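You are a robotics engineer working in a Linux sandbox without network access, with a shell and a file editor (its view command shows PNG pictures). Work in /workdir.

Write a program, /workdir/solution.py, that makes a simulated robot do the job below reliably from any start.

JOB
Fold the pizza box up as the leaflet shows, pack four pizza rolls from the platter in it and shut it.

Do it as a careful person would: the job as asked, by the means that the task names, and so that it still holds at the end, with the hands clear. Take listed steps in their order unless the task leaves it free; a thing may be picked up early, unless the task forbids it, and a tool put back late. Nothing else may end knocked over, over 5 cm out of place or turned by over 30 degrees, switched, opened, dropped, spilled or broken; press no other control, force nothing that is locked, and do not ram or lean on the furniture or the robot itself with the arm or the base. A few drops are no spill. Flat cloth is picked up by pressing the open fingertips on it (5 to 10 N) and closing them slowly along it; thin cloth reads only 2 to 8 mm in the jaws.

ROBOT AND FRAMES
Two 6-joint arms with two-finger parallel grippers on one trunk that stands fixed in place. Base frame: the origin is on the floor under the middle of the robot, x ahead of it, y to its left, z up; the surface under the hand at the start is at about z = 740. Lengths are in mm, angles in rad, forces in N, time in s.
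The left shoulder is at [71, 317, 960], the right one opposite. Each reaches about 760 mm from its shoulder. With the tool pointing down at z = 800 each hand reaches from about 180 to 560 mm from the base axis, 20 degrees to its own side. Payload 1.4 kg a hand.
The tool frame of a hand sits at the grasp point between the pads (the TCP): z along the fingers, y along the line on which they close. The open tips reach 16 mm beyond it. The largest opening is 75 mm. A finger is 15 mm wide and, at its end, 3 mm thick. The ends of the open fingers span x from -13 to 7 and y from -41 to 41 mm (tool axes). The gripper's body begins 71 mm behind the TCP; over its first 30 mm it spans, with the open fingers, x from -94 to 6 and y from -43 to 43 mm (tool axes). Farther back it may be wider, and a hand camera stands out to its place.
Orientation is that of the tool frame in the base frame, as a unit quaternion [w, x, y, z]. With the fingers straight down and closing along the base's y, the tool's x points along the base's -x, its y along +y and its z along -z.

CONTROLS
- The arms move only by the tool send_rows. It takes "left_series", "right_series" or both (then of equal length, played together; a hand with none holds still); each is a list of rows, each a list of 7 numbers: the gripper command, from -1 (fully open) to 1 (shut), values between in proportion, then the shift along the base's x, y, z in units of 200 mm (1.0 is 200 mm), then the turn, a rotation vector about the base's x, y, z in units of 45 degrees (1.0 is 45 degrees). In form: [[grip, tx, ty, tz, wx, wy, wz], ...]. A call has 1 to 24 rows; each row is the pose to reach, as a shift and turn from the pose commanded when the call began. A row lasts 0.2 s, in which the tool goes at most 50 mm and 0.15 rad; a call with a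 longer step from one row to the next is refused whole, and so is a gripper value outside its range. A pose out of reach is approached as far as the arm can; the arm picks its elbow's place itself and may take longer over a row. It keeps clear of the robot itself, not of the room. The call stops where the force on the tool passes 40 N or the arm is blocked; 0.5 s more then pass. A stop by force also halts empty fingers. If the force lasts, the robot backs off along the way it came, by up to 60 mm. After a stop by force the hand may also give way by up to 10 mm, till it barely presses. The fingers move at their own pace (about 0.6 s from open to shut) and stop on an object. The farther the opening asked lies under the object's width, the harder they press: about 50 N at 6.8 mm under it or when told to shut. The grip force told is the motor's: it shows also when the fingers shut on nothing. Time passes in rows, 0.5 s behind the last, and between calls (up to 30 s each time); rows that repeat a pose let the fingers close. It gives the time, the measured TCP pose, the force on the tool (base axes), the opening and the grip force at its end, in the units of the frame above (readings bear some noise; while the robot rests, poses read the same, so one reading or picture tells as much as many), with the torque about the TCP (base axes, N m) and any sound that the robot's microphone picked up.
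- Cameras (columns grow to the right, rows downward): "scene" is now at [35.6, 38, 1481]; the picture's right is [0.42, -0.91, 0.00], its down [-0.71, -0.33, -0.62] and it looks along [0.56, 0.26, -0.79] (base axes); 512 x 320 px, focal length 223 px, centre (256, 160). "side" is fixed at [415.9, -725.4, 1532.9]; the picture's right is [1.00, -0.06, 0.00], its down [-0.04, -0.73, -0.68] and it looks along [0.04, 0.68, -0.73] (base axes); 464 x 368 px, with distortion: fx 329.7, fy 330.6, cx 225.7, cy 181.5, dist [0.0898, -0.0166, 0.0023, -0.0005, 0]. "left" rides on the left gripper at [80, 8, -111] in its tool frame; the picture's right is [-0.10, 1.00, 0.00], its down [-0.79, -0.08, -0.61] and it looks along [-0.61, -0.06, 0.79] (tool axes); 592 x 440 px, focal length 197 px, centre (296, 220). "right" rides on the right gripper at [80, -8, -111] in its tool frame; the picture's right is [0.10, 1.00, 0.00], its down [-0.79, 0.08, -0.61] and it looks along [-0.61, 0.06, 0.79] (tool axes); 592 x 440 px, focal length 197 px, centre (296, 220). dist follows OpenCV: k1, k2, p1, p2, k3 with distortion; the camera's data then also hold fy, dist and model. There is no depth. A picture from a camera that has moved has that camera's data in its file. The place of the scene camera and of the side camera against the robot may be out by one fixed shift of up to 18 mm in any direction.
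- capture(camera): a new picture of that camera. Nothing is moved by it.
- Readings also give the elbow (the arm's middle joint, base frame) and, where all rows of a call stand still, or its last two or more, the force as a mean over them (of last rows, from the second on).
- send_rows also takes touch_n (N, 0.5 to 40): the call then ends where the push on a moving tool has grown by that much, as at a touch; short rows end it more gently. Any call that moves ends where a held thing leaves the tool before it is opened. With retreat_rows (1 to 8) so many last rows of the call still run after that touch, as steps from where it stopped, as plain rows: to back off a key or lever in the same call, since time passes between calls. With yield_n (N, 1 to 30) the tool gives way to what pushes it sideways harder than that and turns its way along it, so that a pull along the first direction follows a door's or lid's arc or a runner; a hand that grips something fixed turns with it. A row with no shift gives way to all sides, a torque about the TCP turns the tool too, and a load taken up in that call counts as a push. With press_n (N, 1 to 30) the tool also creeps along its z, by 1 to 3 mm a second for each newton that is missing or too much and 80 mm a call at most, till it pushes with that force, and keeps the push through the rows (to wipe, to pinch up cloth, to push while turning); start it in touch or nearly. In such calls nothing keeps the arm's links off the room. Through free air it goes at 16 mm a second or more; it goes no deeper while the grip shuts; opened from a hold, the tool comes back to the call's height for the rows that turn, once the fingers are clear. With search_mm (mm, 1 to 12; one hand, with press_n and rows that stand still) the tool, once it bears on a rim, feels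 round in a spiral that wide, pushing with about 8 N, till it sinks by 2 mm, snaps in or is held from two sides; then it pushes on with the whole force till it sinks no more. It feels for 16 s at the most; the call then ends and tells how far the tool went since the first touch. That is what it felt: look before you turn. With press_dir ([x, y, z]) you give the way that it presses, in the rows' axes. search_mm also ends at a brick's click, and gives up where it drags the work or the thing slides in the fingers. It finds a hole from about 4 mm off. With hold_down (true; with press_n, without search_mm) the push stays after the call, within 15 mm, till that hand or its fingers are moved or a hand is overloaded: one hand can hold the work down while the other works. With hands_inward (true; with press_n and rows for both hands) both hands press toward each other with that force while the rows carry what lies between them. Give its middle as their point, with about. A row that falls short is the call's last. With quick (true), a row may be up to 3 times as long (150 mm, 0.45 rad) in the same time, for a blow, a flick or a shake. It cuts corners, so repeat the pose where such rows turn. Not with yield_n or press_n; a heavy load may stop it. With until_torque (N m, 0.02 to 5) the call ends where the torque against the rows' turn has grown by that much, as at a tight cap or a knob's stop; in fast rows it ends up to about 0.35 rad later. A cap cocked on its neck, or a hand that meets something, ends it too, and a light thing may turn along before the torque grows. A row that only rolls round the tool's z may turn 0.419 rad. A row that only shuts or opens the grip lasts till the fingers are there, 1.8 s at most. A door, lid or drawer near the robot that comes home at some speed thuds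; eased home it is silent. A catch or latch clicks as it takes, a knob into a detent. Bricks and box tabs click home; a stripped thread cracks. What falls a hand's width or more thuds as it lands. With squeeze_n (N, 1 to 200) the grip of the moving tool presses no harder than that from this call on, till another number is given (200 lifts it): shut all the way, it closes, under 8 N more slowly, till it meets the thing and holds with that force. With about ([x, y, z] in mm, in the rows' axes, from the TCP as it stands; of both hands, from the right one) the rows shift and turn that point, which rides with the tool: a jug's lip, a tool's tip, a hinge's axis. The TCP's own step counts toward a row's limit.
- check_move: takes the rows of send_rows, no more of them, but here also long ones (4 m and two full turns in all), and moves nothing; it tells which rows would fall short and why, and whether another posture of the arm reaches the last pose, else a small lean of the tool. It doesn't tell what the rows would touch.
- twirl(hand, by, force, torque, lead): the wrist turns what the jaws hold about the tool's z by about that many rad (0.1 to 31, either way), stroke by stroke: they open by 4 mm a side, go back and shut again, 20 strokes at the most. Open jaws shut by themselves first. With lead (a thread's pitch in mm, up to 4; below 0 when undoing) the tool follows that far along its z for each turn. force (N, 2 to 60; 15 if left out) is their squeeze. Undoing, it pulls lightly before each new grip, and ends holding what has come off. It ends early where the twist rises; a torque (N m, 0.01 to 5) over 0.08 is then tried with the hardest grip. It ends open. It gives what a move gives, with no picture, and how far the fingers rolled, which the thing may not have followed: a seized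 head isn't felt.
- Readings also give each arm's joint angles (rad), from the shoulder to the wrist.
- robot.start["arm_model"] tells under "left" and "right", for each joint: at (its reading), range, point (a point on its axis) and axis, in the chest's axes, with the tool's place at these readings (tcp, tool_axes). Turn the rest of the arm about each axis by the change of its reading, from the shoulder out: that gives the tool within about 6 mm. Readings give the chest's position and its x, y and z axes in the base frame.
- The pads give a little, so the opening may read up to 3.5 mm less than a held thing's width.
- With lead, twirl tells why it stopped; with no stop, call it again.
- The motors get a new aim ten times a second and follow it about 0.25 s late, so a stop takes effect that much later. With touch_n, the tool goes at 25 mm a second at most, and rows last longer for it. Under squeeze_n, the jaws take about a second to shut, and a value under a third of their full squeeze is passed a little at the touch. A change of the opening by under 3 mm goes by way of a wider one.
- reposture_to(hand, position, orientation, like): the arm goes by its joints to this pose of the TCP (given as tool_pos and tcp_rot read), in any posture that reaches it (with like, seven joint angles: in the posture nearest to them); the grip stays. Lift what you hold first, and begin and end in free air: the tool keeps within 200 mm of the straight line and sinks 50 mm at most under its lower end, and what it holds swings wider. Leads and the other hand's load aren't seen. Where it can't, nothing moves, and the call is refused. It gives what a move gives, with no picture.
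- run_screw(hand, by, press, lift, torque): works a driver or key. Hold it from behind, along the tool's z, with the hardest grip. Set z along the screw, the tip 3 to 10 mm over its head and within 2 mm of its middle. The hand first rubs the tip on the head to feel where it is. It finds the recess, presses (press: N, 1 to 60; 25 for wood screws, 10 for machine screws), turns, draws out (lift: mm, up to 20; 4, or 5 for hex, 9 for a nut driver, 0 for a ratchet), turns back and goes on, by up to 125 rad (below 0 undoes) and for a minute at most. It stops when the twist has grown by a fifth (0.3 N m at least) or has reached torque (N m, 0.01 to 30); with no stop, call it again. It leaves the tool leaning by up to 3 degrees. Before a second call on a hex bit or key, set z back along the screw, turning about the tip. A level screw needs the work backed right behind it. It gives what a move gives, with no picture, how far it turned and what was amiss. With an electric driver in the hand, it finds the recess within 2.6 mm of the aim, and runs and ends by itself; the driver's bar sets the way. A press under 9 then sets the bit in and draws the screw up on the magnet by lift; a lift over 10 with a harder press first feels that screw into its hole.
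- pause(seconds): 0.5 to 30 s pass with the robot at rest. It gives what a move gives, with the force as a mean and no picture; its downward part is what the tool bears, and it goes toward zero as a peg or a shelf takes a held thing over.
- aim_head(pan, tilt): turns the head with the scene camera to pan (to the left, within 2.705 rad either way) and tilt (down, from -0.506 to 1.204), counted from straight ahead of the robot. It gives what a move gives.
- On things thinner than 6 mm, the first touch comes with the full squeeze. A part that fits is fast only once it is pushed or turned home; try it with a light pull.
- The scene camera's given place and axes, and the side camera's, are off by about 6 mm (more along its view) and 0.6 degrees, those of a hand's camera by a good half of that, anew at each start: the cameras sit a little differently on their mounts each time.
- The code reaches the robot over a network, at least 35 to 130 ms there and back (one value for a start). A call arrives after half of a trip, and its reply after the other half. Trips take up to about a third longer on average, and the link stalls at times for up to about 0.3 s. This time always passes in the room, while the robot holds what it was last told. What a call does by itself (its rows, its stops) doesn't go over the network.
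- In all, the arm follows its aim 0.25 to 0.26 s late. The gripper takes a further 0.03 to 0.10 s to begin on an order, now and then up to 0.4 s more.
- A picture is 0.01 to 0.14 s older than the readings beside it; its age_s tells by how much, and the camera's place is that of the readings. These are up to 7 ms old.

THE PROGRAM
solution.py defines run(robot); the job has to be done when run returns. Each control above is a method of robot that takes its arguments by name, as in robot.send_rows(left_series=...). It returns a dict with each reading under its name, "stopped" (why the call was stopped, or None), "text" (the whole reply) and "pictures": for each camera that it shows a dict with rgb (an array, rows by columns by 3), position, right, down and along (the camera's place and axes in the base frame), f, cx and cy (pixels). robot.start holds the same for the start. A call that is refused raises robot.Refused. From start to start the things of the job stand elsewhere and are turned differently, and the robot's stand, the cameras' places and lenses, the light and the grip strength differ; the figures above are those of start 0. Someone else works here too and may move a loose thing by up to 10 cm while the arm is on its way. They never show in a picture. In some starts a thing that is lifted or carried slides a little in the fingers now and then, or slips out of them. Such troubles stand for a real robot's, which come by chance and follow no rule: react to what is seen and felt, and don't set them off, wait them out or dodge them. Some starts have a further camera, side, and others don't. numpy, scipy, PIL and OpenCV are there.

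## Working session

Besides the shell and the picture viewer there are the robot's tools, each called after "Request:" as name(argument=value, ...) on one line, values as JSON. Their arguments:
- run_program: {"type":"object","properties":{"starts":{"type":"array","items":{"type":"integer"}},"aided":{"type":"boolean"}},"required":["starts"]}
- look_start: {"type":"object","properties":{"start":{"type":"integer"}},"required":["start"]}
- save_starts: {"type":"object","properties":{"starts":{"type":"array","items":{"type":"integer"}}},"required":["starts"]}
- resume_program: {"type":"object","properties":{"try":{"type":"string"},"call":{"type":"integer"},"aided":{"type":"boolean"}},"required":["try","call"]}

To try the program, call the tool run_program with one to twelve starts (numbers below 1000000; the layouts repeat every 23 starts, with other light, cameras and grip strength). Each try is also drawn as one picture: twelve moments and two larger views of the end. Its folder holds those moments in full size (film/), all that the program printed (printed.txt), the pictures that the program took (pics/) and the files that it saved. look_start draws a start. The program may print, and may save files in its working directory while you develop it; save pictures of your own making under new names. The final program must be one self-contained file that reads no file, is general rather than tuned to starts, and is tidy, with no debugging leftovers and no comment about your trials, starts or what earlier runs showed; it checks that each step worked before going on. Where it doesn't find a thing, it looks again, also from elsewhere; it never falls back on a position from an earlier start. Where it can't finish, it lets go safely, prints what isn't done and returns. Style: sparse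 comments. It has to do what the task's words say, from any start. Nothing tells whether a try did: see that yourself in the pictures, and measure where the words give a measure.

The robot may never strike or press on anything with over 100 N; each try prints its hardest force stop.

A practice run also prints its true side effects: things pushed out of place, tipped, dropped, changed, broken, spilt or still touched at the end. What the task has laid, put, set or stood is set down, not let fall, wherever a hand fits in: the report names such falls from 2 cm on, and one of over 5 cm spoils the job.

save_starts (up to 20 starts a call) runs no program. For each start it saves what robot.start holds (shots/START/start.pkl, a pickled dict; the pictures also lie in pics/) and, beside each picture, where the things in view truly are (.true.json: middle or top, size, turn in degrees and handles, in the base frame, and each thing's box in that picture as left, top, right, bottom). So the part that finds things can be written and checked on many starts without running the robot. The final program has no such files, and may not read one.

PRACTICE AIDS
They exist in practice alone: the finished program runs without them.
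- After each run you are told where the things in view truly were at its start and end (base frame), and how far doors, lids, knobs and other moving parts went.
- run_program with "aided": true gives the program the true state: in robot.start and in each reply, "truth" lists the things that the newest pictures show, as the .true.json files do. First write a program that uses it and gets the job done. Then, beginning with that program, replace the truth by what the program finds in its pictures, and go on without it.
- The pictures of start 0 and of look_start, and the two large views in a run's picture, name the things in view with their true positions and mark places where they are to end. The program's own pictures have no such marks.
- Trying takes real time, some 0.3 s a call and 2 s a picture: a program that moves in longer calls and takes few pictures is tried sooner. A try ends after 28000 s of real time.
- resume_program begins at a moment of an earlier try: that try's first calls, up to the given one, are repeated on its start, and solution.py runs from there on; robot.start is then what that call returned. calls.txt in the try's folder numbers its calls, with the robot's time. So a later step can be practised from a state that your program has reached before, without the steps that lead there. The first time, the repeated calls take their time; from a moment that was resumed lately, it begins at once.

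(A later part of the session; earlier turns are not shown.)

View /workdir/tmp/m.png

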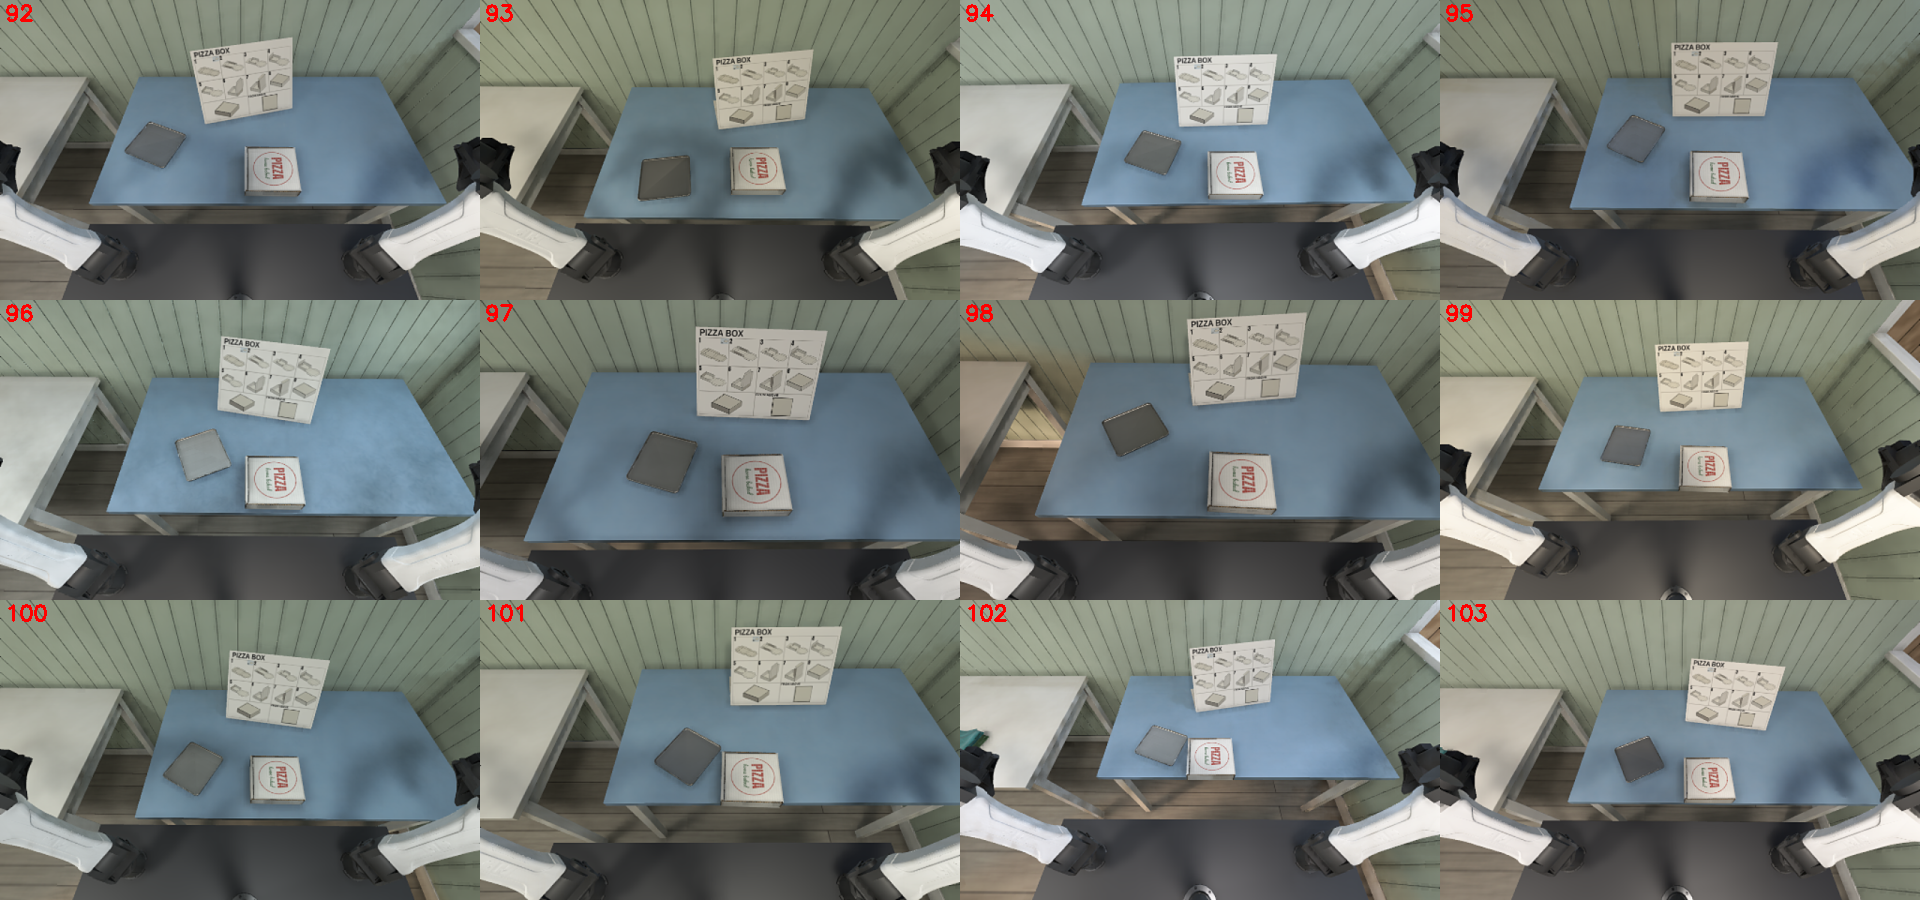

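```bash
cd /workdir; ls runs | tail -20; wc -l src/*.py; grep -n "def " src/d_job.py | sed -n 1,200p
```

```text
078_start46
078_start47
078_start52
078_start54
078_start59
078_start62
078_start65
078_start91
079_start100
079_start101
079_start102
079_start103
079_start92
079_start93
079_start94
079_start95
079_start96
079_start97
079_start98
079_start99
  373 src/a_geometry.py
  416 src/b_vision.py
  349 src/c_arms.py
  874 src/d_job.py
 2012 total
12:def grasp(xy, z, yaw, tilt):
17:def packed(xy):
21:def free_spots(rolls):
23:    def room(spot):
31:def rocked(deg):
38:    def __init__(self, robot):
45:    def overview(self, pan=0):
52:    def spot_box(self, picture, C):
57:    def read_room(self, picture, C):
62:    def find(self):
84:    def on_table(self, point):
89:    def wall(self, name, X, flip, pitch=0, lean=0, depth=22, angle=None):
95:    def grip(self, hand, M, gap=30):
101:    def let_go(self, hand, M, gap=30, lift=50):
105:    def off_wall(self, name):
109:    def take_wall(self, name, M):
114:    def way_to(self, goal):
117:    def shift(self, goal):
123:        def poses(part, *option):
127:        def cost(part, name, X, flip, pitch, lean):
142:    def drag(self, goal):
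144:        def poses(X, Y, azimuth):
161:    def stand(self, x, y=-190, front=200):
167:    def settle(self, goal, mm=14):
176:    def pinch_pose(self, name, x, flip, inside, phi, gap):
180:    def pins(self, name, inside):
184:    def pinch_plan(self, name):
187:        def poses(*option):
193:    def pinch(self, name):
206:        def pose(phi, gap):
226:    def crimp_pose(self, name, x, flip, pitch, angle, phi, depth, gap):
231:    def crimp_depth(self, name, start, phi):
234:    def crimp_plan(self, name, turns):
237:        def poses(x, flip, pitch, phi, turn):
243:        def cost(x, flip, pitch, phi, turn):
249:    def crimp(self, name):
260:        def pose(angle, gap=3):
283:    def squeeze_span(self, name):
288:    def squeeze_plan(self, name):
291:        def poses(*option):
297:    def squeeze(self, name, top=122):
305:        def row(phi, gap, share=1, inward=2):
327:    def creased(self, name):
332:    def access(self, plan, **room):
340:    def ease(self, name, box):
355:    def best_stand(self, name):
364:    def walls(self):
367:    def fold(self, name, enough):
386:    def sides(self):
398:    def lid_edges(self):
405:    def ear_pose(self, name, flip, angle, wall=90):
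412:    def ear_plan(self, name):
414:        def poses(flip, lead, top):
423:    def ear(self, name):
424:        def swing(a, b):
446:    def turn_in(self, name, least):
453:    def hold_down(self, ear):
455:        def pose(z, x, flip, phi, pitch):
468:    def ears(self):
482:    def roll_front(self):
484:        def pose(flip, pitch, inner, outer=None):
490:        def behind(wall, top, inner):
494:        def poses(*option):
498:        def holds(*option):
546:    def seat(self):
548:        def tilted(deg):
567:    def press_tabs(self, offset):
569:        def pose(flip, z, X=93.3):
585:    def front(self):
602:    def packing_place(self):
606:    def back_wall(self):
608:        def poses(top, *option):
636:    def in_box_frame(self, rolls):
639:    def turns(self, xy, gap):
641:        def rate(*turn):
647:    def plan_carry(self, rolls):
663:    def rolls_in_view(self, hand, picture):
667:    def holds_roll(self):
671:    def grip_gently(self):
681:    def pick(self, roll, turn):
701:    def set_down(self, xy, turn):
708:    def carry(self, roll, take, spot, put):
726:    def pack(self):
741:    def behind_lid(self, wall, lid, flip, pitch, off=1.5):
749:    def swing_lid(self):
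751:        def horn(X, z, phi, flip, pitch):
754:        def pushes(*option):
758:        def horns(*option):
761:        def push(angles, most):
766:        def tuck(X, z):
798:    def check_lid(self):
819:    def shut(self):
835:    def release(self):
846:    def attempt(self, name, step):
858:    def steps(self):
865:    def work(self):
873:def run(robot):
```

```bash
cd /workdir; cat src/c_arms.py
```

```text
# ---- Moving and looking

class Arms:
    """Moves the hands to true poses in the box frame, and keeps track of the box."""

    def __init__(self, robot):
        self.robot, self.last, self.est = robot, robot.start, Estimate()
        self.command = {hand: self.read(hand) for hand in HANDS}
        self.opening = {hand: 75. for hand in HANDS}
        self.bias = {hand: np.zeros(3) for hand in HANDS}
        self.unsure, self.rolls, self.clicked = {}, [], False
        self.random = np.random.default_rng(0)

    @property
    def box(self):
        return self.est.box()

    @property
    def angles(self):
        return self.est.x[ANGLES]

    def crease(self, name):
        return crease(self.angles, name)

    def read(self, hand):
        w, *xyz = self.last[hand + '_tcp_rot']
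        return T(Rotation.from_quat([*xyz, w]).as_matrix(), self.last[hand + '_tool_pos'])

    def q(self, hand):
        return ik(hand, self.read(hand))[0]

    def at(self, hand):
        return inv(self.box) @ self.est.tool(hand, self.q(hand))

    def tip(self, hand):
        return apply(self.at(hand), [0, 0, 16])

    def jaws(self, hand):
        return self.last[hand + '_finger_gap']

    def tip_jacobian(self, hand, q, y=0):
        A, points, axes = joint_axes(hand, q)
        return np.cross(axes, (apply(A, [1, y, 16]) - points) / 1000)

    def aim(self, hand, M, force=None, y=0):
        """The command for a pose, led beyond it so that the soft joints give this force."""
        A = self.est.reading(hand, T(None, self.bias[hand]) @ self.box @ M)
        if force is None:
            return A
        q = ik(hand, A)[0]
        lead = self.tip_jacobian(hand, q, y) @ self.box[:3, :3] @ force / STIFFNESS
        X = fk(hand, q + lead)
        return fk(hand, q + lead / max(1, apart(A, X, 105, .36), abs(X[2, 3] - A[2, 3]) / 75))

    def row(self, hand, M, gap):
        shift, turn = change(self.command[hand], M)
        return [float(v) for v in (np.clip(1 - gap / 37.5, -1, 1), *shift / 200, *turn / rad(45))]

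    def play(self, hand, way, step=40, turn=.13, resumes=3, **options):
        """Sends the arm through pairs of a command and an opening; False if it was stopped."""
        A, gap, rows = self.command[hand], self.opening[hand], []
        reached = A
        for M, wanted in way:
            gap = gap if wanted is None else wanted
            for X in between(A, M, step, turn):
                if ik(hand, X)[1] < -.25:
                    raise Stuck('a pose is out of reach')
                rows += [(Y, gap) for Y in between(reached, within_reach(hand, X), 49.5, .1495)]
                reached = rows[-1][0]
            A = M
        while rows:
            size = int(np.ceil(len(rows) / np.ceil(len(rows) / 24)))
            series = [self.row(hand, M, gap) for M, gap in rows[:size]]
            self.last = self.robot.send_rows(**{hand + '_series': series}, **options)
            text = self.last['text']
            self.clicked |= 'click' in text
            cut = re.search(r'(?:stopped in|out of reach.*?) rows? (\d+)', text)
            done = min(int(cut[1]), size) if cut else size
            self.command[hand], self.opening[hand] = rows[done - 1]
            if self.last['stopped']:
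                self.command[hand] = self.read(hand)
                if resumes and 'left the tool' in text:
                    return self.play(hand, rows[done - 1:], step, turn, resumes - 1, **options)
            if cut or self.last['stopped']:
                return False
            rows = rows[size:]
        return True

    def move(self, hand, way, **options):
        """The way holds a pose and an opening, and where it presses a force and the tip's y."""
        commands = [(self.aim(hand, M, *push), gap) for M, gap, *push in way]
        return self.play(hand, commands, **options)

    def to(self, hand, M, gap=None, force=None, **options):
        return self.move(hand, [(M, gap, force)], **options)

    def stay(self, hand, rows, gap=None, **options):
        return self.play(hand, [(self.command[hand], gap)] * rows, **options)

    def wait(self, seconds):
        self.last = self.robot.pause(seconds=seconds)

    def exact(self, hand, M, gap=None, tolerance=1.5):
        """Goes to a pose and makes up for what friction and sag leave short."""
        for k in range(4):
            self.to(hand, M, gap)
            error = self.box[:3, :3] @ (M - self.at(hand))[:3, 3]
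            if norm(error) < tolerance or k == 3:
                return
            self.bias[hand] = np.clip(self.bias[hand] + np.clip(.8 * error, -8, 8), -15, 15)

    def follow(self, hand, M, gap=None, most=18, tolerance=2, tries=2):
        """Goes to a pose against a light resistance; gives how far the tip stays short."""
        q = ik(hand, self.aim(hand, M))[0]
        for _ in range(tries):
            lag = ik(hand, self.command[hand])[0] - self.q(hand)
            J = self.tip_jacobian(hand, self.q(hand)) / np.sqrt(STIFFNESS)[:, None]
            push = norm(np.linalg.lstsq(J, lag * np.sqrt(STIFFNESS), rcond=None)[0])
            going = self.play(hand, [(fk(hand, q + lag * min(1, most / (push + .01))), gap)], 12)
            short = norm(apply(M, [0, 0, 16]) - self.tip(hand))
            if short < tolerance or not going:
                break
        return short

    def clearance(self, hand, Q, gap, skip=(), fingers=True, others=None):
        """For each posture, the least clearance from room, card, rolls and the other arm."""
        P, r = spheres(hand, Q + self.est.joint_error(hand, Q[-1]), gap)
        near = clear_of_card(P, self.box, self.angles, skip)
        for xy in self.rolls:
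            near = np.minimum(near, np.hypot(np.maximum(norm(P[..., :2] - xy, axis=-1) - 26, 0),
                                             np.maximum(P[..., 2] - TABLE - 24, 0)))
        mate = other(hand)
        arms = [clear_of_arm(P, r, *spheres(mate, q, self.jaws(mate))) - 10
                for q in ([self.q(mate)] if others is None else others)]
        things = (near - r)[:, :None if fingers else -FINGER_BEADS].min(1)
        return np.min([clear_of_room(P, r, self.est.leaflet), things, *arms], 0)

    def route(self, hand, goal, gap):
        """Postures that lead to a command through free air, and their spare clearance."""
        poses = self.read(hand), goal
        ends = postures(hand, poses)[0]
        slack = self.clearance(hand, ends, gap) - 3

        def judge(via):
            stops = [ends[0], *via, ends[1]]
            Q = np.vstack([np.linspace(a, b, int(abs(b - a).max() / .07) + 2)[1:]
                           for a, b in zip(stops, stops[1:])])
            need = np.min([d + 60 * abs(Q - q).max(1) for d, q in zip(slack, ends)], 0)
            return Q, (self.clearance(hand, Q, gap) - np.minimum(need, 22)).min()

        best = judge([])
        for k in range(150):
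            if best[1] >= 0:
                break
            lift, via = (30, 60, 100, 150)[k % 4], []
            for M, q in zip(poses, ends):
                higher, margin = ik(hand, raised(M, lift))
                via.append(higher if margin > 0 else q - [0, lift / 400, 0, 0, 0, 0])
            if k > 3:
                detour = np.mean(via, 0) + self.random.normal(0, .35, 6) * [1, 1, 1, 1.5, 1.5, 1]
                via = [via[0], detour, via[1]][k % 3 == 0:3 - (k % 5 == 0)]
            via = np.clip(via, LIMITS[:, 0] + .05, LIMITS[:, 1] - .05)
            best = max(best, judge(via), key=lambda t: t[1])
        return best

    def resync(self, hand):
        astray = apart(self.command[hand], self.read(hand), 11, .05) > 1
        if astray:
            self.command[hand] = self.read(hand)
        return astray

    def travel(self, hand, M, gap=None, least=-15):
        self.bias[hand] = np.zeros(3)
        gap, goal = self.opening[hand] if gap is None else gap, self.aim(hand, M)
        Q, spare = self.route(hand, goal, gap)
        if spare < least:
            raise Stuck('there is no clear way')
        self.resync(hand)
        arrived = self.play(hand, [(fk(hand, q), gap) for q in Q[(len(Q) - 1) % 2::2]], 48, .145)
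        if not arrived or self.resync(hand) and not self.play(hand, [(goal, gap)]):
            raise Stuck('the arm was stopped on its way')

    def park(self, hand):
        if apart(self.read(hand), PARKED[hand], 60, .3) < 1:
            return
        q = self.q(hand)
        if q[2] < .9:
            self.play(hand, [(fk(hand, q + [0, -.35, .45, -.1, 0, 0]), None)])
        self.travel(hand, inv(self.box) @ PARKED[hand], least=-np.inf)

    def rate(self, hand, poses, gap=20, skip=NAMES, fingers=False, others=None):
        """Up to 1 for poses well within reach and clear; minus infinity if they won't do."""
        if any(ik(hand, self.box @ M)[1] < -.2 for M in poses[::-1]):
            return -np.inf
        Q, margin = postures(hand, [self.aim(hand, M) for M in poses])
        clear = self.clearance(hand, Q, gap, skip, fingers, others).min() if margin > .02 else -99
        if clear < -3:
            return -np.inf
        return min(margin / .25, clear / 15, 1) - (clear < 0) - .02 * abs(Q[0] - self.q(hand)).max()

    def choose(self, hand, options, poses, cost=lambda *option: 0, **room):
        top, best = -np.inf, None
        for option in sorted(options, key=lambda option: cost(*option)):
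            if 1 - cost(*option) > top:
                score = self.rate(hand, poses(*option), **room) - cost(*option)
                if score > top:
                    top, best = score, option
        if best is None:
            raise Stuck('the place is out of reach')
        return best

    def approach(self, hand, opening, options, poses, *cost, **room):
        """Goes to the first pose of the best option, and makes sure that the box is still there."""
        options = list(options)
        unseen = 0
        for _ in range(5):
            best, before = self.choose(hand, options, poses, *cost, **room), self.box
            self.travel(hand, poses(*best)[0], opening)
            if unseen == 2:
                return best
            seen, kept = self.look(hand), apart(before, self.box, 15, .08) < 1
            if seen and kept:
                return best
            unseen = unseen + 1 if kept else 0
            if apart(before, self.box, 45, .2) > 1:
                break
        raise Stuck('the box is no longer where it was')

    def capture(self, camera):
        return self.robot.capture(camera=camera)['pictures'][camera]

    def arm_mask(self, picture, hands):
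        mask = np.zeros(picture['rgb'].shape[:2], np.uint8)
        for hand in hands:
            P, radii = spheres(hand, self.q(hand), self.jaws(hand))
            P = apply(inv(camera_pose(picture)), P[0])
            for u, p, r in zip(project(picture, P), P, radii):
                if p[2] > r + 20:
                    size = (r + 12) * picture['f'] * norm(p) / p[2]**2
                    cv2.circle(mask, (int(u[0]), int(u[1])), int(size), 1, -1)
        return mask

    def view(self, hand, q=None, picture=None):
        picture = picture or self.capture(hand)
        hidden = self.arm_mask(picture, [other(hand)])
        hidden |= own_hand(picture, self.est.eye[hand], self.jaws(hand))
        return View(hand, self.q(hand) if q is None else q, picture, hidden)

    def priors(self, view):
        """Ever wider beliefs of where the box is, each with the trust that it deserves."""
        for wide in (0, 1, 2.5):
            prior, i = copy.deepcopy(self.est), PLAY[view.hand]
            prior.P[i, i] += (wide * PLAY_SPREAD)**2
            prior.shake(5 * wide, 2 * wide)
            yield prior, 1 - .04 * wide
        C = self.est.camera(view.hand, view.q)[0]
        for _, *place in locate(view.picture, view.hidden, C, self.angles, self.est.x[:3], 126, 40):
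            prior = copy.deepcopy(self.est)
            prior.place(place, 8, 3)
            yield prior, .8

    def explain(self, view, prior):
        """Fits a belief to a view, searching the angles of creases that are unsure or amiss."""
        new, merit = prior.updated(view, self.unsure)
        if new.share < .5:
            return new, merit
        again = False
        for name, fitting, showing in zip(HINGES, new.fitting[1:], new.showing[1:]):
            amiss = showing >= 12 and fitting < .3 * showing
            if new.loose(name) and (name in self.unsure or amiss):
                low, high = self.unsure.get(name, (-9, 111))
                tried = np.r_[new.angle(name), np.arange(low, high + 1, 3.)]
                scores = [new.score(view, **{name: a}) - abs(a - tried[0]) / 20 for a in tried]
                if name in self.unsure or max(scores) > scores[0] + 8:
                    again = True
                    for estimate in (prior, new):
                        estimate.guess(name, tried[np.argmax(scores)], 3)
        return prior.updated(view, start=new.x) if again else (new, merit)

    def fit(self, view):
        """Updates the estimate from a view, if the view bears it out."""
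        self.est.moved(view.hand, view.q)
        fits = []
        for k, (prior, trust) in enumerate(self.priors(view)):
            new, merit = self.explain(view, prior)
            fits.append((merit * trust, new))
            if trust < .85:  # the arm's errors may account for what looks like a move of the box
                unmoved = copy.deepcopy(self.est)
                unmoved.x[ANGLES] = prior.x[ANGLES]
                new, merit = unmoved.updated(view, start=new.x)
                fits.append((merit * (new.surprise < 30), new))
            new = max(fits, key=lambda t: t[0])[1]
            if new.count > 40 and new.share > (.84 if k < 2 else .66 if new.locked else .72):
                break
        good = new.count > 40 and new.share > (.56 if new.count > 100 else .66)
        if good:
            self.est, self.unsure = new, {}
        return good

    def viewpoint(self, hand, X, Y, z, leans, azimuths=range(0, 360, 30), gap=None):
        def poses(azimuth, lean):
            return [over(X, Y, z, azimuth, lean)]

        best = self.choose(hand, product(azimuths, leans), poses, gap=75, skip=(), fingers=True)
        self.travel(hand, poses(*best)[0], gap)

    def expect(self, **spans):
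        """For creases just worked on: the least, the likeliest and the greatest angle."""
        for name, (low, likely, high) in spans.items():
            self.est.guess(name, likely, 4)
            self.unsure[name] = low, high

    def look(self, hand):
        """Finds the box again; False if the hand had to go elsewhere for it."""
        if self.fit(self.view(hand)):
            return True
        self.est.shake(10, 4)
        self.look_around(hand)
        return False

    def look_around(self, hand):
        for X, Y, z in ((0, 30, 130), (-100, 60, 170), (70, 40, 110), (130, 0, 100)):
            try:
                self.viewpoint(hand, X, Y, z, (-35, -15, 15, 35))
            except Stuck:
                continue
            if self.fit(self.view(hand)):
                return
        raise Stuck('the box is not to be seen')

    def survey(self, hand, spots):
        """Learns the errors of an arm and of its camera from views of the blank."""
        shots = []
        for k, (X, Y, z, lean) in enumerate(spots):
            try:
                self.viewpoint(hand, X, Y, z, (-lean, lean), range(20 * k, 360, 60), 75)
            except Stuck:
                continue
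            shots.append((self.q(hand), self.capture(hand)))
            mount = inv(self.read(hand)) @ camera_pose(shots[-1][1])
        if not shots:
            raise Stuck('the blank is out of reach')
        eye = hand_eye([picture for _, picture in shots], mount)
        self.est.eye[hand] = mount if eye is None else eye
        if not [shot for shot in shots if self.fit(self.view(hand, *shot))]:
            del self.est.eye[hand]
            raise Stuck('the blank is not to be seen')
```

```bash
cd /workdir; sed -n 1,36p src/d_job.py; sed -n 598,874p src/d_job.py
```

```text
# ---- The job

ALONG = {'nS': (0, -45, 45), 'fS': (0, -45, 45), 'nW': (-10, 20, -40), 'fW': (-10, 20, -40),
         'FL': (0, -35, 35)}
PEAK = {'nS': 138, 'fS': 138, 'nW': 144, 'fW': 144, 'FL': 105}
FLIPS = (0, 1)
QUARTERS = np.array([(-1, -1), (-1, 1), (1, -1), (1, 1)])
SHUT = dict(BW=89, LID=92, FL=87)
HEAD_TILT = 1.


def grasp(xy, z, yaw, tilt):
    R = rz(yaw) @ ry(-tilt) @ DOWN
    return T(R, [*xy, z] - R @ [0, 0, 12])


def packed(xy):
    return abs(xy).max() < 80


def free_spots(rolls):
    """The roomiest place in each quarter of the box that can take another roll."""
    def room(spot):
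        return min([72] + [norm(spot - xy) for xy in rolls])

    best = [max((quarter * xy for xy in product((37, 43, 49), repeat=2)),
                key=lambda spot: room(spot) - norm(spot) / 2) for quarter in QUARTERS]
    return [spot for spot in best if room(spot) > 60]


def rocked(deg):
    """The motion that tips the box back over its rear crease."""
    return about([-96.6, 0, 0], [0, -rad(deg), 0])


class Job(Arms):
        self.look(RIGHT)

    # The back wall

    def packing_place(self):
        x = max(360, self.est.edge + 72)
        self.settle(self.stand(x, x - 470, 125))

    def back_wall(self):
        """Tips the box back onto its back wall, which creases that against the table."""
        def poses(top, *option):
            M = self.wall(*option, depth=26)
            return [raised(M, 45)] + [rocked(a) @ M for a in np.linspace(0, top, 5)]

        self.packing_place()
        if self.est.angle('BW') < 20:
            for name in ('nBE', 'fBE'):
                self.turn_in(name, 78)
        options = product((86, 74, 62), ('nS', 'fS'), (0, 25, -25), FLIPS, (0, -15, 15, -30, -40))
        top, *option = self.approach(
            RIGHT, 30, options, poses,
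            lambda top, name, X, flip, pitch: (abs(X) + abs(pitch)) / 200 - top / 24,
            gap=30, skip=set(NAMES) - set(branch('LID')))
        M = self.wall(*option, depth=26)
        if self.take_wall(option[0], M):
            self.move(RIGHT, [(raised(rocked(a) @ M, -3), 0) for a in np.linspace(5, top, 18)])
            self.wait(3)
            self.move(RIGHT, [(rocked(a) @ M, 0) for a in np.linspace(top, 0, 18)])
        self.let_go(RIGHT, M)
        self.est.shake(5, 2)
        self.expect(BW=(0, lasting(top) - 8, 54))
        self.look(RIGHT)
        if self.est.angle('BW') < 12:
            self.bends['nBE'] = self.bends['fBE'] = 0
            raise Stuck('the back wall does not come up')

    # The rolls

    def in_box_frame(self, rolls):
        return [apply(inv(self.box), [*xy, TABLE])[:2] for xy in rolls]

    def turns(self, xy, gap):
        """For each tilt of the hand at a roll's place: how good it is, the best yaw, the tilt."""
        def rate(*turn):
            return self.rate(LEFT, [grasp(xy, z, *turn) for z in (19, 78)], gap, ['base'], True)

        return [max((rate(yaw, tilt) - abs(yaw + 90) / 900 - tilt / 200, yaw, tilt)
                    for yaw in range(-190, -19, 15)) for tilt in (0, 12, 24, 34, 42)]

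    def plan_carry(self, rolls):
        """A roll, a free spot, and the hand's yaw and tilt at each; makes room if need be."""
        places = self.in_box_frame(rolls)
        crowded = not free_spots(places)
        loose = [k for k, xy in enumerate(places) if packed(xy) == crowded]
        for k in sorted(loose, key=lambda k: norm(places[k])):
            roll, self.rolls = places[k], rolls[:k] + rolls[k + 1:]
            takes, free = self.turns(roll, 72), free_spots(places[:k] + places[k + 1:])
            for spot in sorted(free, key=lambda spot: crowded * norm(spot - roll)):
                score, take, put = max((min(a[0], b[0]) - abs(a[2] - b[2]) / 12, a[1:], b[1:])
                                       for a, b in product(takes, self.turns(spot, 48))
                                       if abs(a[2] - b[2]) <= 12)
                if score > -np.inf:
                    return roll, take, spot, put
        raise Stuck('no more rolls are to be had')

    def rolls_in_view(self, hand, picture):
        C = self.est.camera(hand, self.q(hand))[0]
        return self.in_box_frame(find_rolls(picture, C, self.est.edge))

    def holds_roll(self):
        return (self.opening[LEFT] == 0 and 30 < self.jaws(LEFT) < 55
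                and self.last['left_finger_force'] > .7)

    def grip_gently(self):
        """Rolls are crushed by about 8 N; the jaws open again if they go on shutting into one."""
        self.stay(LEFT, 1, 0, squeeze_n=3)
        least = min(41.5, self.jaws(LEFT) - 2)
        for _ in range(3):
            self.stay(LEFT, 1)
            if self.jaws(LEFT) < least:
                self.stay(LEFT, 2, 72, squeeze_n=200)
                return

    def pick(self, roll, turn):
        """Takes a roll, unless it or a neighbour has been moved; gives the place where it lay."""
        self.travel(LEFT, grasp(roll, 85, *turn), 72)
        seen = self.rolls_in_view(LEFT, self.capture(LEFT))
        roll = next((xy for xy in seen if norm(xy - roll) < 30), None)
        if roll is None:
            return None
        self.exact(LEFT, grasp(roll, 42, *turn), 72, 2)
        M, seen = grasp(roll, 13, *turn), self.rolls_in_view(LEFT, self.capture(LEFT))
        others = [xy for xy in seen if norm(xy - roll) > 18]
        tips = apply(M, [[0, -37, 16], [0, 37, 16]])[:, :2]
        there = packed(roll) or len(others) < len(seen)
        if there and all(norm(tips - xy, axis=1).min() > 22 for xy in others):
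            self.to(LEFT, M, step=15)
            if self.tip(LEFT)[2] < 19:
                self.grip_gently()
            self.to(LEFT, grasp(roll, 45, *turn), step=15)
        self.bias[LEFT] = np.zeros(3)
        return roll

    def set_down(self, xy, turn):
        self.exact(LEFT, grasp(xy, 36, *turn), None, 2)
        if self.holds_roll():
            self.to(LEFT, grasp(xy, 11, *turn), step=12)
        self.stay(LEFT, 3, 60, squeeze_n=200)
        self.to(LEFT, grasp(xy, 85, *turn))

    def carry(self, roll, take, spot, put):
        roll, before = self.pick(roll, take), self.box
        if self.holds_roll() and roll[0] > 155:
            self.to(LEFT, grasp((162, -15), 45, -130, put[1]), step=30)
            if not self.fit(self.view(LEFT)) or apart(before, self.box, 20, .15) > 1:
                place = apply(inv(self.box) @ before, [*roll, 0])[:2]
                take = take[0] + np.degrees(change(self.box, before)[1][2]), take[1]
                self.to(LEFT, grasp(place, 45, *take), step=30)
                self.set_down(place, take)
                raise Stuck('the box is no longer where it was')
            self.to(LEFT, grasp((150, spot[1] / 2), 45, *put), step=30)
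        if self.holds_roll():
            way = raised(self.at(LEFT), 29), grasp(spot, 74, *put)
            self.move(LEFT, [(M, 0) for M in way], step=30)
            self.set_down(spot, put)
        else:
            self.to(LEFT, raised(self.at(LEFT), 40), 72, squeeze_n=200)

    def pack(self):
        self.packing_place()
        for _ in range(10):
            for pan in (0, .45, -.3):
                rolls = find_rolls(*self.overview(pan), self.est.edge)
                if len(rolls) >= 4:
                    break
            if sum(map(packed, self.in_box_frame(rolls))) >= 4:
                self.rolls = rolls
                return
            self.carry(*self.plan_carry(rolls))
        raise Stuck('the rolls do not get into the box')

    # The lid

    def behind_lid(self, wall, lid, flip, pitch, off=1.5):
        """The shut fingers on the lid's outside, at these angles of back wall and lid."""
        slope = wall + lid
        tip = (polar(48.1, wall) + polar(np.interp(slope, [50, 95], [158, 125]), slope)
               + polar(off, slope - 90))
        return finger(crease(FLAT, 'BW'), 0, *tip, np.interp(slope, [90, 180], [45, 70]), 0,
                      flip, pitch, -1)

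    def swing_lid(self):
        """The right hand swings the lid over; the left backs the box, then tucks the flap in."""
        def horn(X, z, phi, flip, pitch):
            return finger(crease(FLAT, 'FW'), 0, X - 96.6, z - 1.5, phi, 0, flip, pitch)

        def pushes(*option):
            return ([self.behind_lid(max(wall - 10, 15), lid, *option, off=30)]
                    + [self.behind_lid(*angles, *option) for angles in arc + [(89, 90)]])

        def horns(*option):
            return [horn(*place, *option) for place in ((125, 70, 55), (101, 38, 55), (77, 59, 72))]

        def push(angles, most):
            self.expect(BW=(15, angles[0], 90), LID=(0, max(angles[1] - 3, 0), 93))
            if self.follow(RIGHT, self.behind_lid(*angles, *right), 0, most, 3.5) > 15:
                raise Stuck('the lid jams')

        def tuck(X, z):
            self.follow(LEFT, horn(X, z, 72, *left), most=5)

        wall, lid = self.est.angle('BW'), max(self.est.angle('LID'), 0)
        arc = [(a, lid + 4) for a in np.linspace(wall, 89, int(abs(89 - wall) / 18) + 2)]
        arc += [(89, a) for a in (15, 25, 35, 45, 54, 61, 67) if a > lid + 6]
        options = list(product(FLIPS, (0, -15, 15)))
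        right = self.choose(RIGHT, options, pushes, lambda flip, pitch: abs(pitch) / 100, gap=0)
        Q = postures(RIGHT, [self.aim(RIGHT, M) for M in pushes(*right)])[0]
        self.travel(RIGHT, drawn_back(pushes(*right)[0], 60), 0)
        left = self.approach(LEFT, 0, options, horns, lambda flip, pitch: abs(pitch) / 200,
                             gap=0, others=Q[:-1])
        self.exact(LEFT, horn(101, 38, 55, *left), 0)
        self.to(RIGHT, pushes(*right)[0])
        for angles in arc:
            push(angles, 6)
        self.move(LEFT, [(horn(135, 50, 72, *left), 0), (horn(125, 80, 72, *left), 0)])
        push((89, 72), 8)
        angles = dict(BW=90, LID=70, FL=np.clip(self.est.angle('FL'), 52, 60))
        X, _, z = apply(frames(rad([angles.get(name, 0) for name in HINGES]))['FL'], [-367.3, 0, 0])
        self.exact(LEFT, horn(X + 10, z - 15, 72, *left), 0)
        for place in np.linspace([X, z - 15], [77, 59], 4):
            tuck(*place)
        push((89, 76), 8)
        push((89, 80), 8)
        tuck(84, 59)
        push((89, 85), 8)
        self.to(LEFT, horn(115, 88, 72, *left))
        for angle in (88, 92, 95):
            push((89, angle), 10)
        self.to(RIGHT, raised(self.behind_lid(89, 90, *right), 70), step=10)

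    def check_lid(self):
        """A shut lid shows its print and hides the rolls; of an open one the angles are noted."""
        self.park(LEFT)
        for name, deg in SHUT.items():
            self.est.guess(name, deg, 1)
        self.unsure = {}
        for place in ((110, 90, 130), (135, 50, 110)):
            self.viewpoint(RIGHT, *place, (-30, -15, 15, 30))
            view = self.view(RIGHT)
            self.est.shake(8, 3)
            self.fit(view)
            rolls = [xy for xy in self.rolls_in_view(RIGHT, view.picture) if abs(xy).max() < 90]
            C = inv(self.box) @ self.est.camera(RIGHT, view.q)[0]
            if not rolls and print_on_top(view.picture, C):
                return
        states = [dict(BW=wall, LID=lid, FL=55)
                  for wall, lid in product(range(46, 89, 7), range(40, 83, 4))]
        state = max(states, key=lambda state: self.est.score(view, **state))
        self.expect(**{name: (deg - 9, deg, deg + 9) for name, deg in state.items()})
        raise Stuck('the lid does not stay shut')

    def shut(self):
        self.packing_place()
        for hand in HANDS:
            self.park(hand)
        try:
            self.swing_lid()
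        except Stuck:
            self.release()
            if self.unsure:
                self.expect(BW=(15, 50, 90), LID=(0, lasting(self.est.angle('LID')), 90))
            raise
        self.wait(3)
        self.check_lid()

    # The whole

    def release(self):
        """Takes the force off both hands, lets go and parks them."""
        for hand in HANDS + HANDS:
            try:
                if apart(self.read(hand), PARKED[hand], 60, .3) > 1:
                    gap = self.jaws(hand)
                    self.play(hand, [(self.read(hand), gap + 20 if 1 < gap < 55 else gap)] * 2)
                    self.park(hand)
            except (Stuck, self.robot.Refused):
                self.command[hand] = self.read(hand)

    def attempt(self, name, step):
        for k in range(5):
            try:
                if k and step != self.find:
                    self.find()
                step()
                return True
            except (Stuck, self.robot.Refused, np.linalg.LinAlgError) as trouble:
                print(f'While trying to {name}: {trouble}.')
                self.release()
        return False

    def steps(self):
        return [('find the blank', self.find), ('fold the sides up', self.sides),
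                ('turn the ears in', self.ears), ('lock the front wall', self.front),
                ('crease the wings and the flap', self.lid_edges),
                ('raise the back wall', self.back_wall), ('pack the rolls', self.pack),
                ('shut the lid', self.shut)]

    def work(self):
        steps = self.steps()
        while steps and self.attempt(*steps[0]):
            steps.pop(0)
        self.release()
        print('Not done: ' + ', '.join(name for name, _ in steps) + '.' if steps else 'All done.')


def run(robot):
    Job(robot).work()
```

```bash
cd /workdir; ls runs/079_start94; cat runs/079_start94/printed.txt | head; sed -n '415,500p' runs/079_start94/calls.txt; cat dev/x_roll.py; cat dev/exp.py
```

```text
calls.txt
film
film.png
pics
printed.txt
solution.py
All done.
415 668.2 s capture
416 670.6 s send_rows
417 672.8 s send_rows
418 673.6 s send_rows
419 674.4 s send_rows
420 675.5 s send_rows
421 676.9 s send_rows
422 677.9 s send_rows
423 681.5 s send_rows
424 685.1 s send_rows
425 686.1 s aim_head
426 686.2 s capture
427 690.3 s send_rows
428 690.4 s capture
429 691.4 s send_rows
430 691.5 s capture
431 692.5 s send_rows
432 694.6 s send_rows
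433 695.9 s send_rows
434 697.2 s send_rows
435 698.4 s send_rows
436 699.5 s send_rows
437 700.3 s send_rows
438 704.1 s send_rows
439 705.2 s aim_head
440 705.3 s capture
441 709.5 s send_rows
442 709.5 s capture
443 710.5 s send_rows
444 711.3 s send_rows
445 711.4 s capture
446 712.4 s send_rows
447 715.0 s send_rows
448 715.8 s send_rows
449 716.5 s send_rows
450 717.3 s send_rows
451 718.5 s send_rows
452 720.7 s send_rows
453 720.7 s capture
454 724.9 s send_rows
455 726.4 s send_rows
456 727.2 s send_rows
457 728.4 s send_rows
458 729.8 s send_rows
459 730.7 s send_rows
460 734.1 s send_rows
461 737.3 s send_rows
462 738.4 s aim_head
463 738.4 s capture
464 743.0 s send_rows
465 743.1 s capture
466 744.1 s send_rows
467 744.9 s send_rows
468 745.7 s send_rows
469 745.7 s capture
470 746.8 s send_rows
471 748.9 s send_rows
472 749.7 s send_rows
473 750.5 s send_rows
474 751.3 s send_rows
475 752.4 s send_rows
476 755.0 s send_rows
477 755.1 s capture
478 762.8 s send_rows
479 764.5 s send_rows
480 765.3 s send_rows
481 766.5 s send_rows
482 767.9 s send_rows
483 768.9 s send_rows
484 773.5 s send_rows
485 774.5 s aim_head
486 774.6 s capture
487 777.5 s send_rows
488 782.5 s send_rows
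489 782.5 s capture
490 784.0 s send_rows
491 784.8 s send_rows
492 785.8 s send_rows
493 787.8 s send_rows
494 788.6 s send_rows
495 790.1 s send_rows
496 791.8 s send_rows
497 793.4 s send_rows
498 794.8 s send_rows
499 795.9 s send_rows
500 796.9 s send_rows
s.find()
s.park(RIGHT)
s.survey(LEFT, [(100, 10, 60, 15), (110, 30, 90, 25), (150, 0, 60, 35)])
s.park(LEFT)
rolls=find_rolls(*s.overview(0), s.est.edge)
if len(rolls)<4: rolls=find_rolls(*s.overview(.45), s.est.edge)
places=s.in_box_frame(rolls); order=np.argsort([norm(p) for p in places]); off=int(abs(s.est.x[0]))%4
for i,k in enumerate(order):
    V='ABCE'[(i+off)%4]; roll=places[k]; s.rolls=rolls[:k]+rolls[k+1:]
    sc,*turn=max(s.turns(roll,72))
    print('ROLL',np.int_(rolls[k]),V,turn,round(sc,2))
    if sc<-9: continue
    try:
      for rep in range(4):
        s.travel(LEFT, grasp(roll, 85, *turn), 72)
        r=next((xy for xy in s.rolls_in_view(LEFT, s.capture(LEFT)) if norm(xy - roll) < 30), None) if rep==0 else roll
        if r is None: print('  unseen'); break
        roll=r
        s.exact(LEFT, grasp(roll, 42, *turn), 72, 2)
        s.to(LEFT, grasp(roll, 13, *turn), step=15)
        out=[f'z{s.tip(LEFT)[2]:.0f}']; t=[s.last['t']]
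        def g(tag='',out=out,t=t):
            out.append(f"{tag}{s.jaws(LEFT)}/{s.last['left_finger_force']:.0f}({s.last['t']-t[0]:.1f})"); t[0]=s.last['t']
        if V in 'AB':
            s.stay(LEFT, 1, 0, squeeze_n=3); g()
            if V=='A': s.stay(LEFT,1,43,squeeze_n=200); g('P')
            elif s.jaws(LEFT)>46: s.stay(LEFT,1,s.jaws(LEFT)-4); g('P')
        else:
            for gap in ((55,51,47,43) if V=='C' else (52,43)):
                s.stay(LEFT,1,gap,squeeze_n=200); g()
        s.stay(LEFT, 1); g('|')
        s.to(LEFT, grasp(roll, 45, *turn), step=15); g()
        s.move(LEFT,[(grasp(roll+[-70,50], 45, *turn),None),(grasp(roll, 45, *turn),None)],step=30); g()
        s.exact(LEFT, grasp(roll, 36, *turn), None, 2)
        s.to(LEFT, grasp(roll, 13, *turn), step=12)
        s.stay(LEFT, 3, 60, squeeze_n=200)
        s.to(LEFT, grasp(roll, 85, *turn))
        print('  ',V,*out)
    except Stuck as e: print('  stuck',e)
s.release()
import sys, pickle, glob, copy, json, time, traceback, numpy as np, cv2
import sol
from sol import *
np.set_printoptions(precision=1,suppress=True,linewidth=220,legacy='1.25')
SH={'right side':'nS','left side':'fS','right front ear':'nFE','left front ear':'fFE','right back ear':'nBE','left back ear':'fBE','front wall':'FW','wall top':'WT','inner wall':'IW','back wall':'BW','lid':'LID','right lid wing':'nW','left lid wing':'fW','lid flap':'FL'}
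LOW={'play','move','to','stay','f','<lambda>','attempt','work','run','<listcomp>','capture','view','wrap','fit'}
def callers():
    f=sys._getframe(2); out=[]
    while f:
        if f.f_code.co_filename.endswith('sol.py') and f.f_code.co_name not in LOW: out.append(f.f_code.co_name+(f':{f.f_lineno}' if not out else ''))
        f=f.f_back
    return '<'.join(out[:3])
class Log:
    def __init__(s,robot):
        s.r=robot; s.start=robot.start; s.Refused=robot.Refused; s.f=open('log.pkl','wb'); s.n=0; s.job=None; s.tr=open('trace.txt','w',buffering=1)
        s.th={}; s.fresh={}; s.note(robot.start); s.t0=time.process_time(); s.put('start',{},robot.start)
    def note(s,r):
        if r.get('truth'): s.fresh={t['name'].replace('pizza box ',''):t for t in r['truth']}; s.th.update(s.fresh)
    def put(s,name,kw,r):
        pickle.dump((name,kw,{k:v for k,v in r.items() if k!='pictures' or name in('capture','start')}),s.f); s.f.flush()
    def truth(s,all=False):
        D=s.th if all else s.fresh; t=s.th.get('pizza box')
        if not t: return ''
        return f"box{np.int_(t['centre'])},{t['yaw']%360-180:.0f},{t['tilt']} "+' '.join(f"{SH[n]}={t['now']:.0f}" for n,t in sorted(D.items()) if n in SH and abs(t['now'])>1.5)
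    def __getattr__(s,name):
        def f(**kw):
            cpu=time.process_time()-s.t0
            try: r=getattr(s.r,name)(**kw)
            except s.Refused as e:
                print('   REFUSED',name,callers(),e); s.n+=1; raise
            s.put(name,kw,r); s.n+=1; s.note(r); j=s.job
            if name=='send_rows':
                h='left' if 'left_series' in kw else 'right'; old=j.last; j.last=r; M=j.at(h); j.last=old
                extra=[l[:170] for l in r['text'].split('\n') if not l.startswith(('t:','left_','right_','chest','head','left joints','right joints','stops so'))]
                F=(np.array(r[h+'_force'])@j.box[:3,:3]).round()
                line=f"{s.n} t{r['t']} {callers()} {h[0]}{len(kw[h+'_series'])} {apply(M,[0,0,16])} g{r[h+'_finger_gap']}/{r[h+'_finger_force']:.0f} F{F} {s.truth()}"
                print(line,*extra,f'cpu{cpu:.0f}' if cpu>2 else '',file=s.tr)
                if extra: print('   >',s.n,r['t'],callers(),h[0],extra)
            else: print(s.n,name,kw,callers(),f'cpu{cpu:.0f}' if cpu>2 else '',file=s.tr)
            s.t0=time.process_time()
            return r
        return f
def overlay(est,view,name):
    im=cv2.resize(np.ascontiguousarray(view.picture['rgb'][...,::-1]),None,fx=2,fy=2,interpolation=cv2.INTER_CUBIC)
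    _,u,n,width,free,w,J=est.expected_edges(view,est.x)
    if len(u):
        off,st,shows=view.search(u+n*width[:,None]/2,n,2+width/2,free)
        for p,a,b in zip(u,st,shows): cv2.circle(im,(int(2*p[0]+1),int(2*p[1]+1)),1,(0,255,0) if a>0 else (0,0,255) if b else (255,0,255),-1)
    cv2.imwrite(name,im[::-1,::-1])
def traced(name):
    def wrap(s,*a,**k):
        out=getattr(Job,name)(s,*a,**k)
        print(f" {s.robot.n} t{s.last['t']:.0f} {name}",*[x for x in a if isinstance(x,(str,int,float))],'' if out is None else out,'|',s.robot.truth())
        return out
    return wrap
class Dev(Job):
    k=0; loud=0
    def fit(s,view):
        s.k+=1; A=s.est.tool(view.hand,view.q); x0=s.est.x[:3].copy(); un=dict(s.unsure); t0=time.process_time(); tried=[]
        if CFG.get('dump',1): pickle.dump((s.est,un,view.hand,view.q,view.picture,view.hidden,s.robot.fresh),open(f'v{s.k:02d}.pkl','wb'))
        upd=Estimate.updated
        def spy(e,*a,**k):
            r=upd(e,*a,**k); tried.append(r); return r
        Estimate.updated=spy
        try: ok=Job.fit(s,view)
        finally: Estimate.updated=upd
        e=s.est if ok else max(tried,key=lambda t:t[1])[0]; overlay(e,view,f'o{s.k:02d}.png')
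        err={SH[n]:(e.angle(SH[n]),t['now']) for n,t in s.robot.fresh.items() if n in SH}
        bad=' '.join(f'{n}:{a:.0f}/{b:.0f}' for n,(a,b) in err.items() if abs(a-b)>4 or n in un)
        line=f"  look {s.k} {view.hand[0]} {callers()} {[round(t[1]) for t in tried]} n{e.count:.0f} s{e.share:.2f} hand{(e.tool(view.hand,view.q)-A)[:3,3]} box{(e.x[:3]-x0)*[1,1,57.3]} {bad} {'' if ok else 'LOST'}"
        print(line,file=s.robot.tr)
        if CFG.get('loud') or not ok or len(tried)>4 or max([abs(a-b) for a,b in err.values()]+[0])>9: print(line)
        return ok
    def mark(s,name):
        d={k:v for k,v in s.__dict__.items() if k!='robot'}; d['last']={k:v for k,v in s.last.items() if k!='pictures'}
        pickle.dump((d,s.robot.n,s.robot.th),open(f'ck_{name}.pkl','wb')); print('MARK',name,s.robot.n,f"t{s.last['t']:.0f}",s.robot.truth(True))
    def steps(s):
        S=Job.steps(s); names=[f.__name__ for _,f in S]
        return S[names.index(CFG.get('from','find')):names.index(CFG.get('to','shut'))+1]
    def attempt(s,name,step):
        s.mark(step.__name__); ok=Job.attempt(s,name,step)
        if ok and step.__name__==CFG.get('to','shut'): s.mark('end')
        return ok
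    def release(s):
        if sys.exc_info()[0]: print('   at',s.robot.n,'<'.join(f'{f.name}:{f.lineno}' for f in traceback.extract_tb(sys.exc_info()[2])[::-1] if f.filename.endswith('sol.py')))
        s.troubles=getattr(s,'troubles',0)+bool(sys.exc_info()[0])
        if s.troubles>CFG.get('troubles',99): raise SystemExit
        Job.release(s)
for n in 'shift drag pinch crimp squeeze ear roll_front seat press_tabs carry swing_lid check_lid pick'.split():
    if hasattr(Job,n): setattr(Dev,n,traced(n))
CFG={}
def run(robot):
    CFG.update(json.load(open('/workdir/dev/cfg.json'))); log=Log(robot); real=sys.stdout; sys.stdout=open('out.txt','w',buffering=1)
    if 'ck' in CFG:
        d,log.n,th=min((pickle.load(open(p,'rb')) for c in CFG['ck'].split(',') for p in glob.glob(f"/workdir/runs/{c}*/ck_{CFG.get('name',CFG['from'])}.pkl")),
            key=lambda c:abs(c[0]['last']['t']-robot.start['t'])+sum(norm(np.subtract(c[0]['last'][h+'_tool_pos'],robot.start[h+'_tool_pos'])) for h in HANDS))
        print('resumed',d['last']['t'],robot.start['t'])
        j=Dev.__new__(Dev); log.start=d['last']; Job.__init__(j,log); j.__dict__.update(d); j.robot=log; log.th={**th,**log.th}; j.troubles=0
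    else: j=Dev(log)
    log.job=j
    try:
        if 'code' in CFG: exec(open('/workdir/dev/'+CFG['code']).read(),{**globals(),'s':j})
        else: j.work()
    except SystemExit: print('EXIT')
    except Exception: traceback.print_exc(file=sys.stdout)
    print('END',log.n,j.last['t'],log.truth(True))
```

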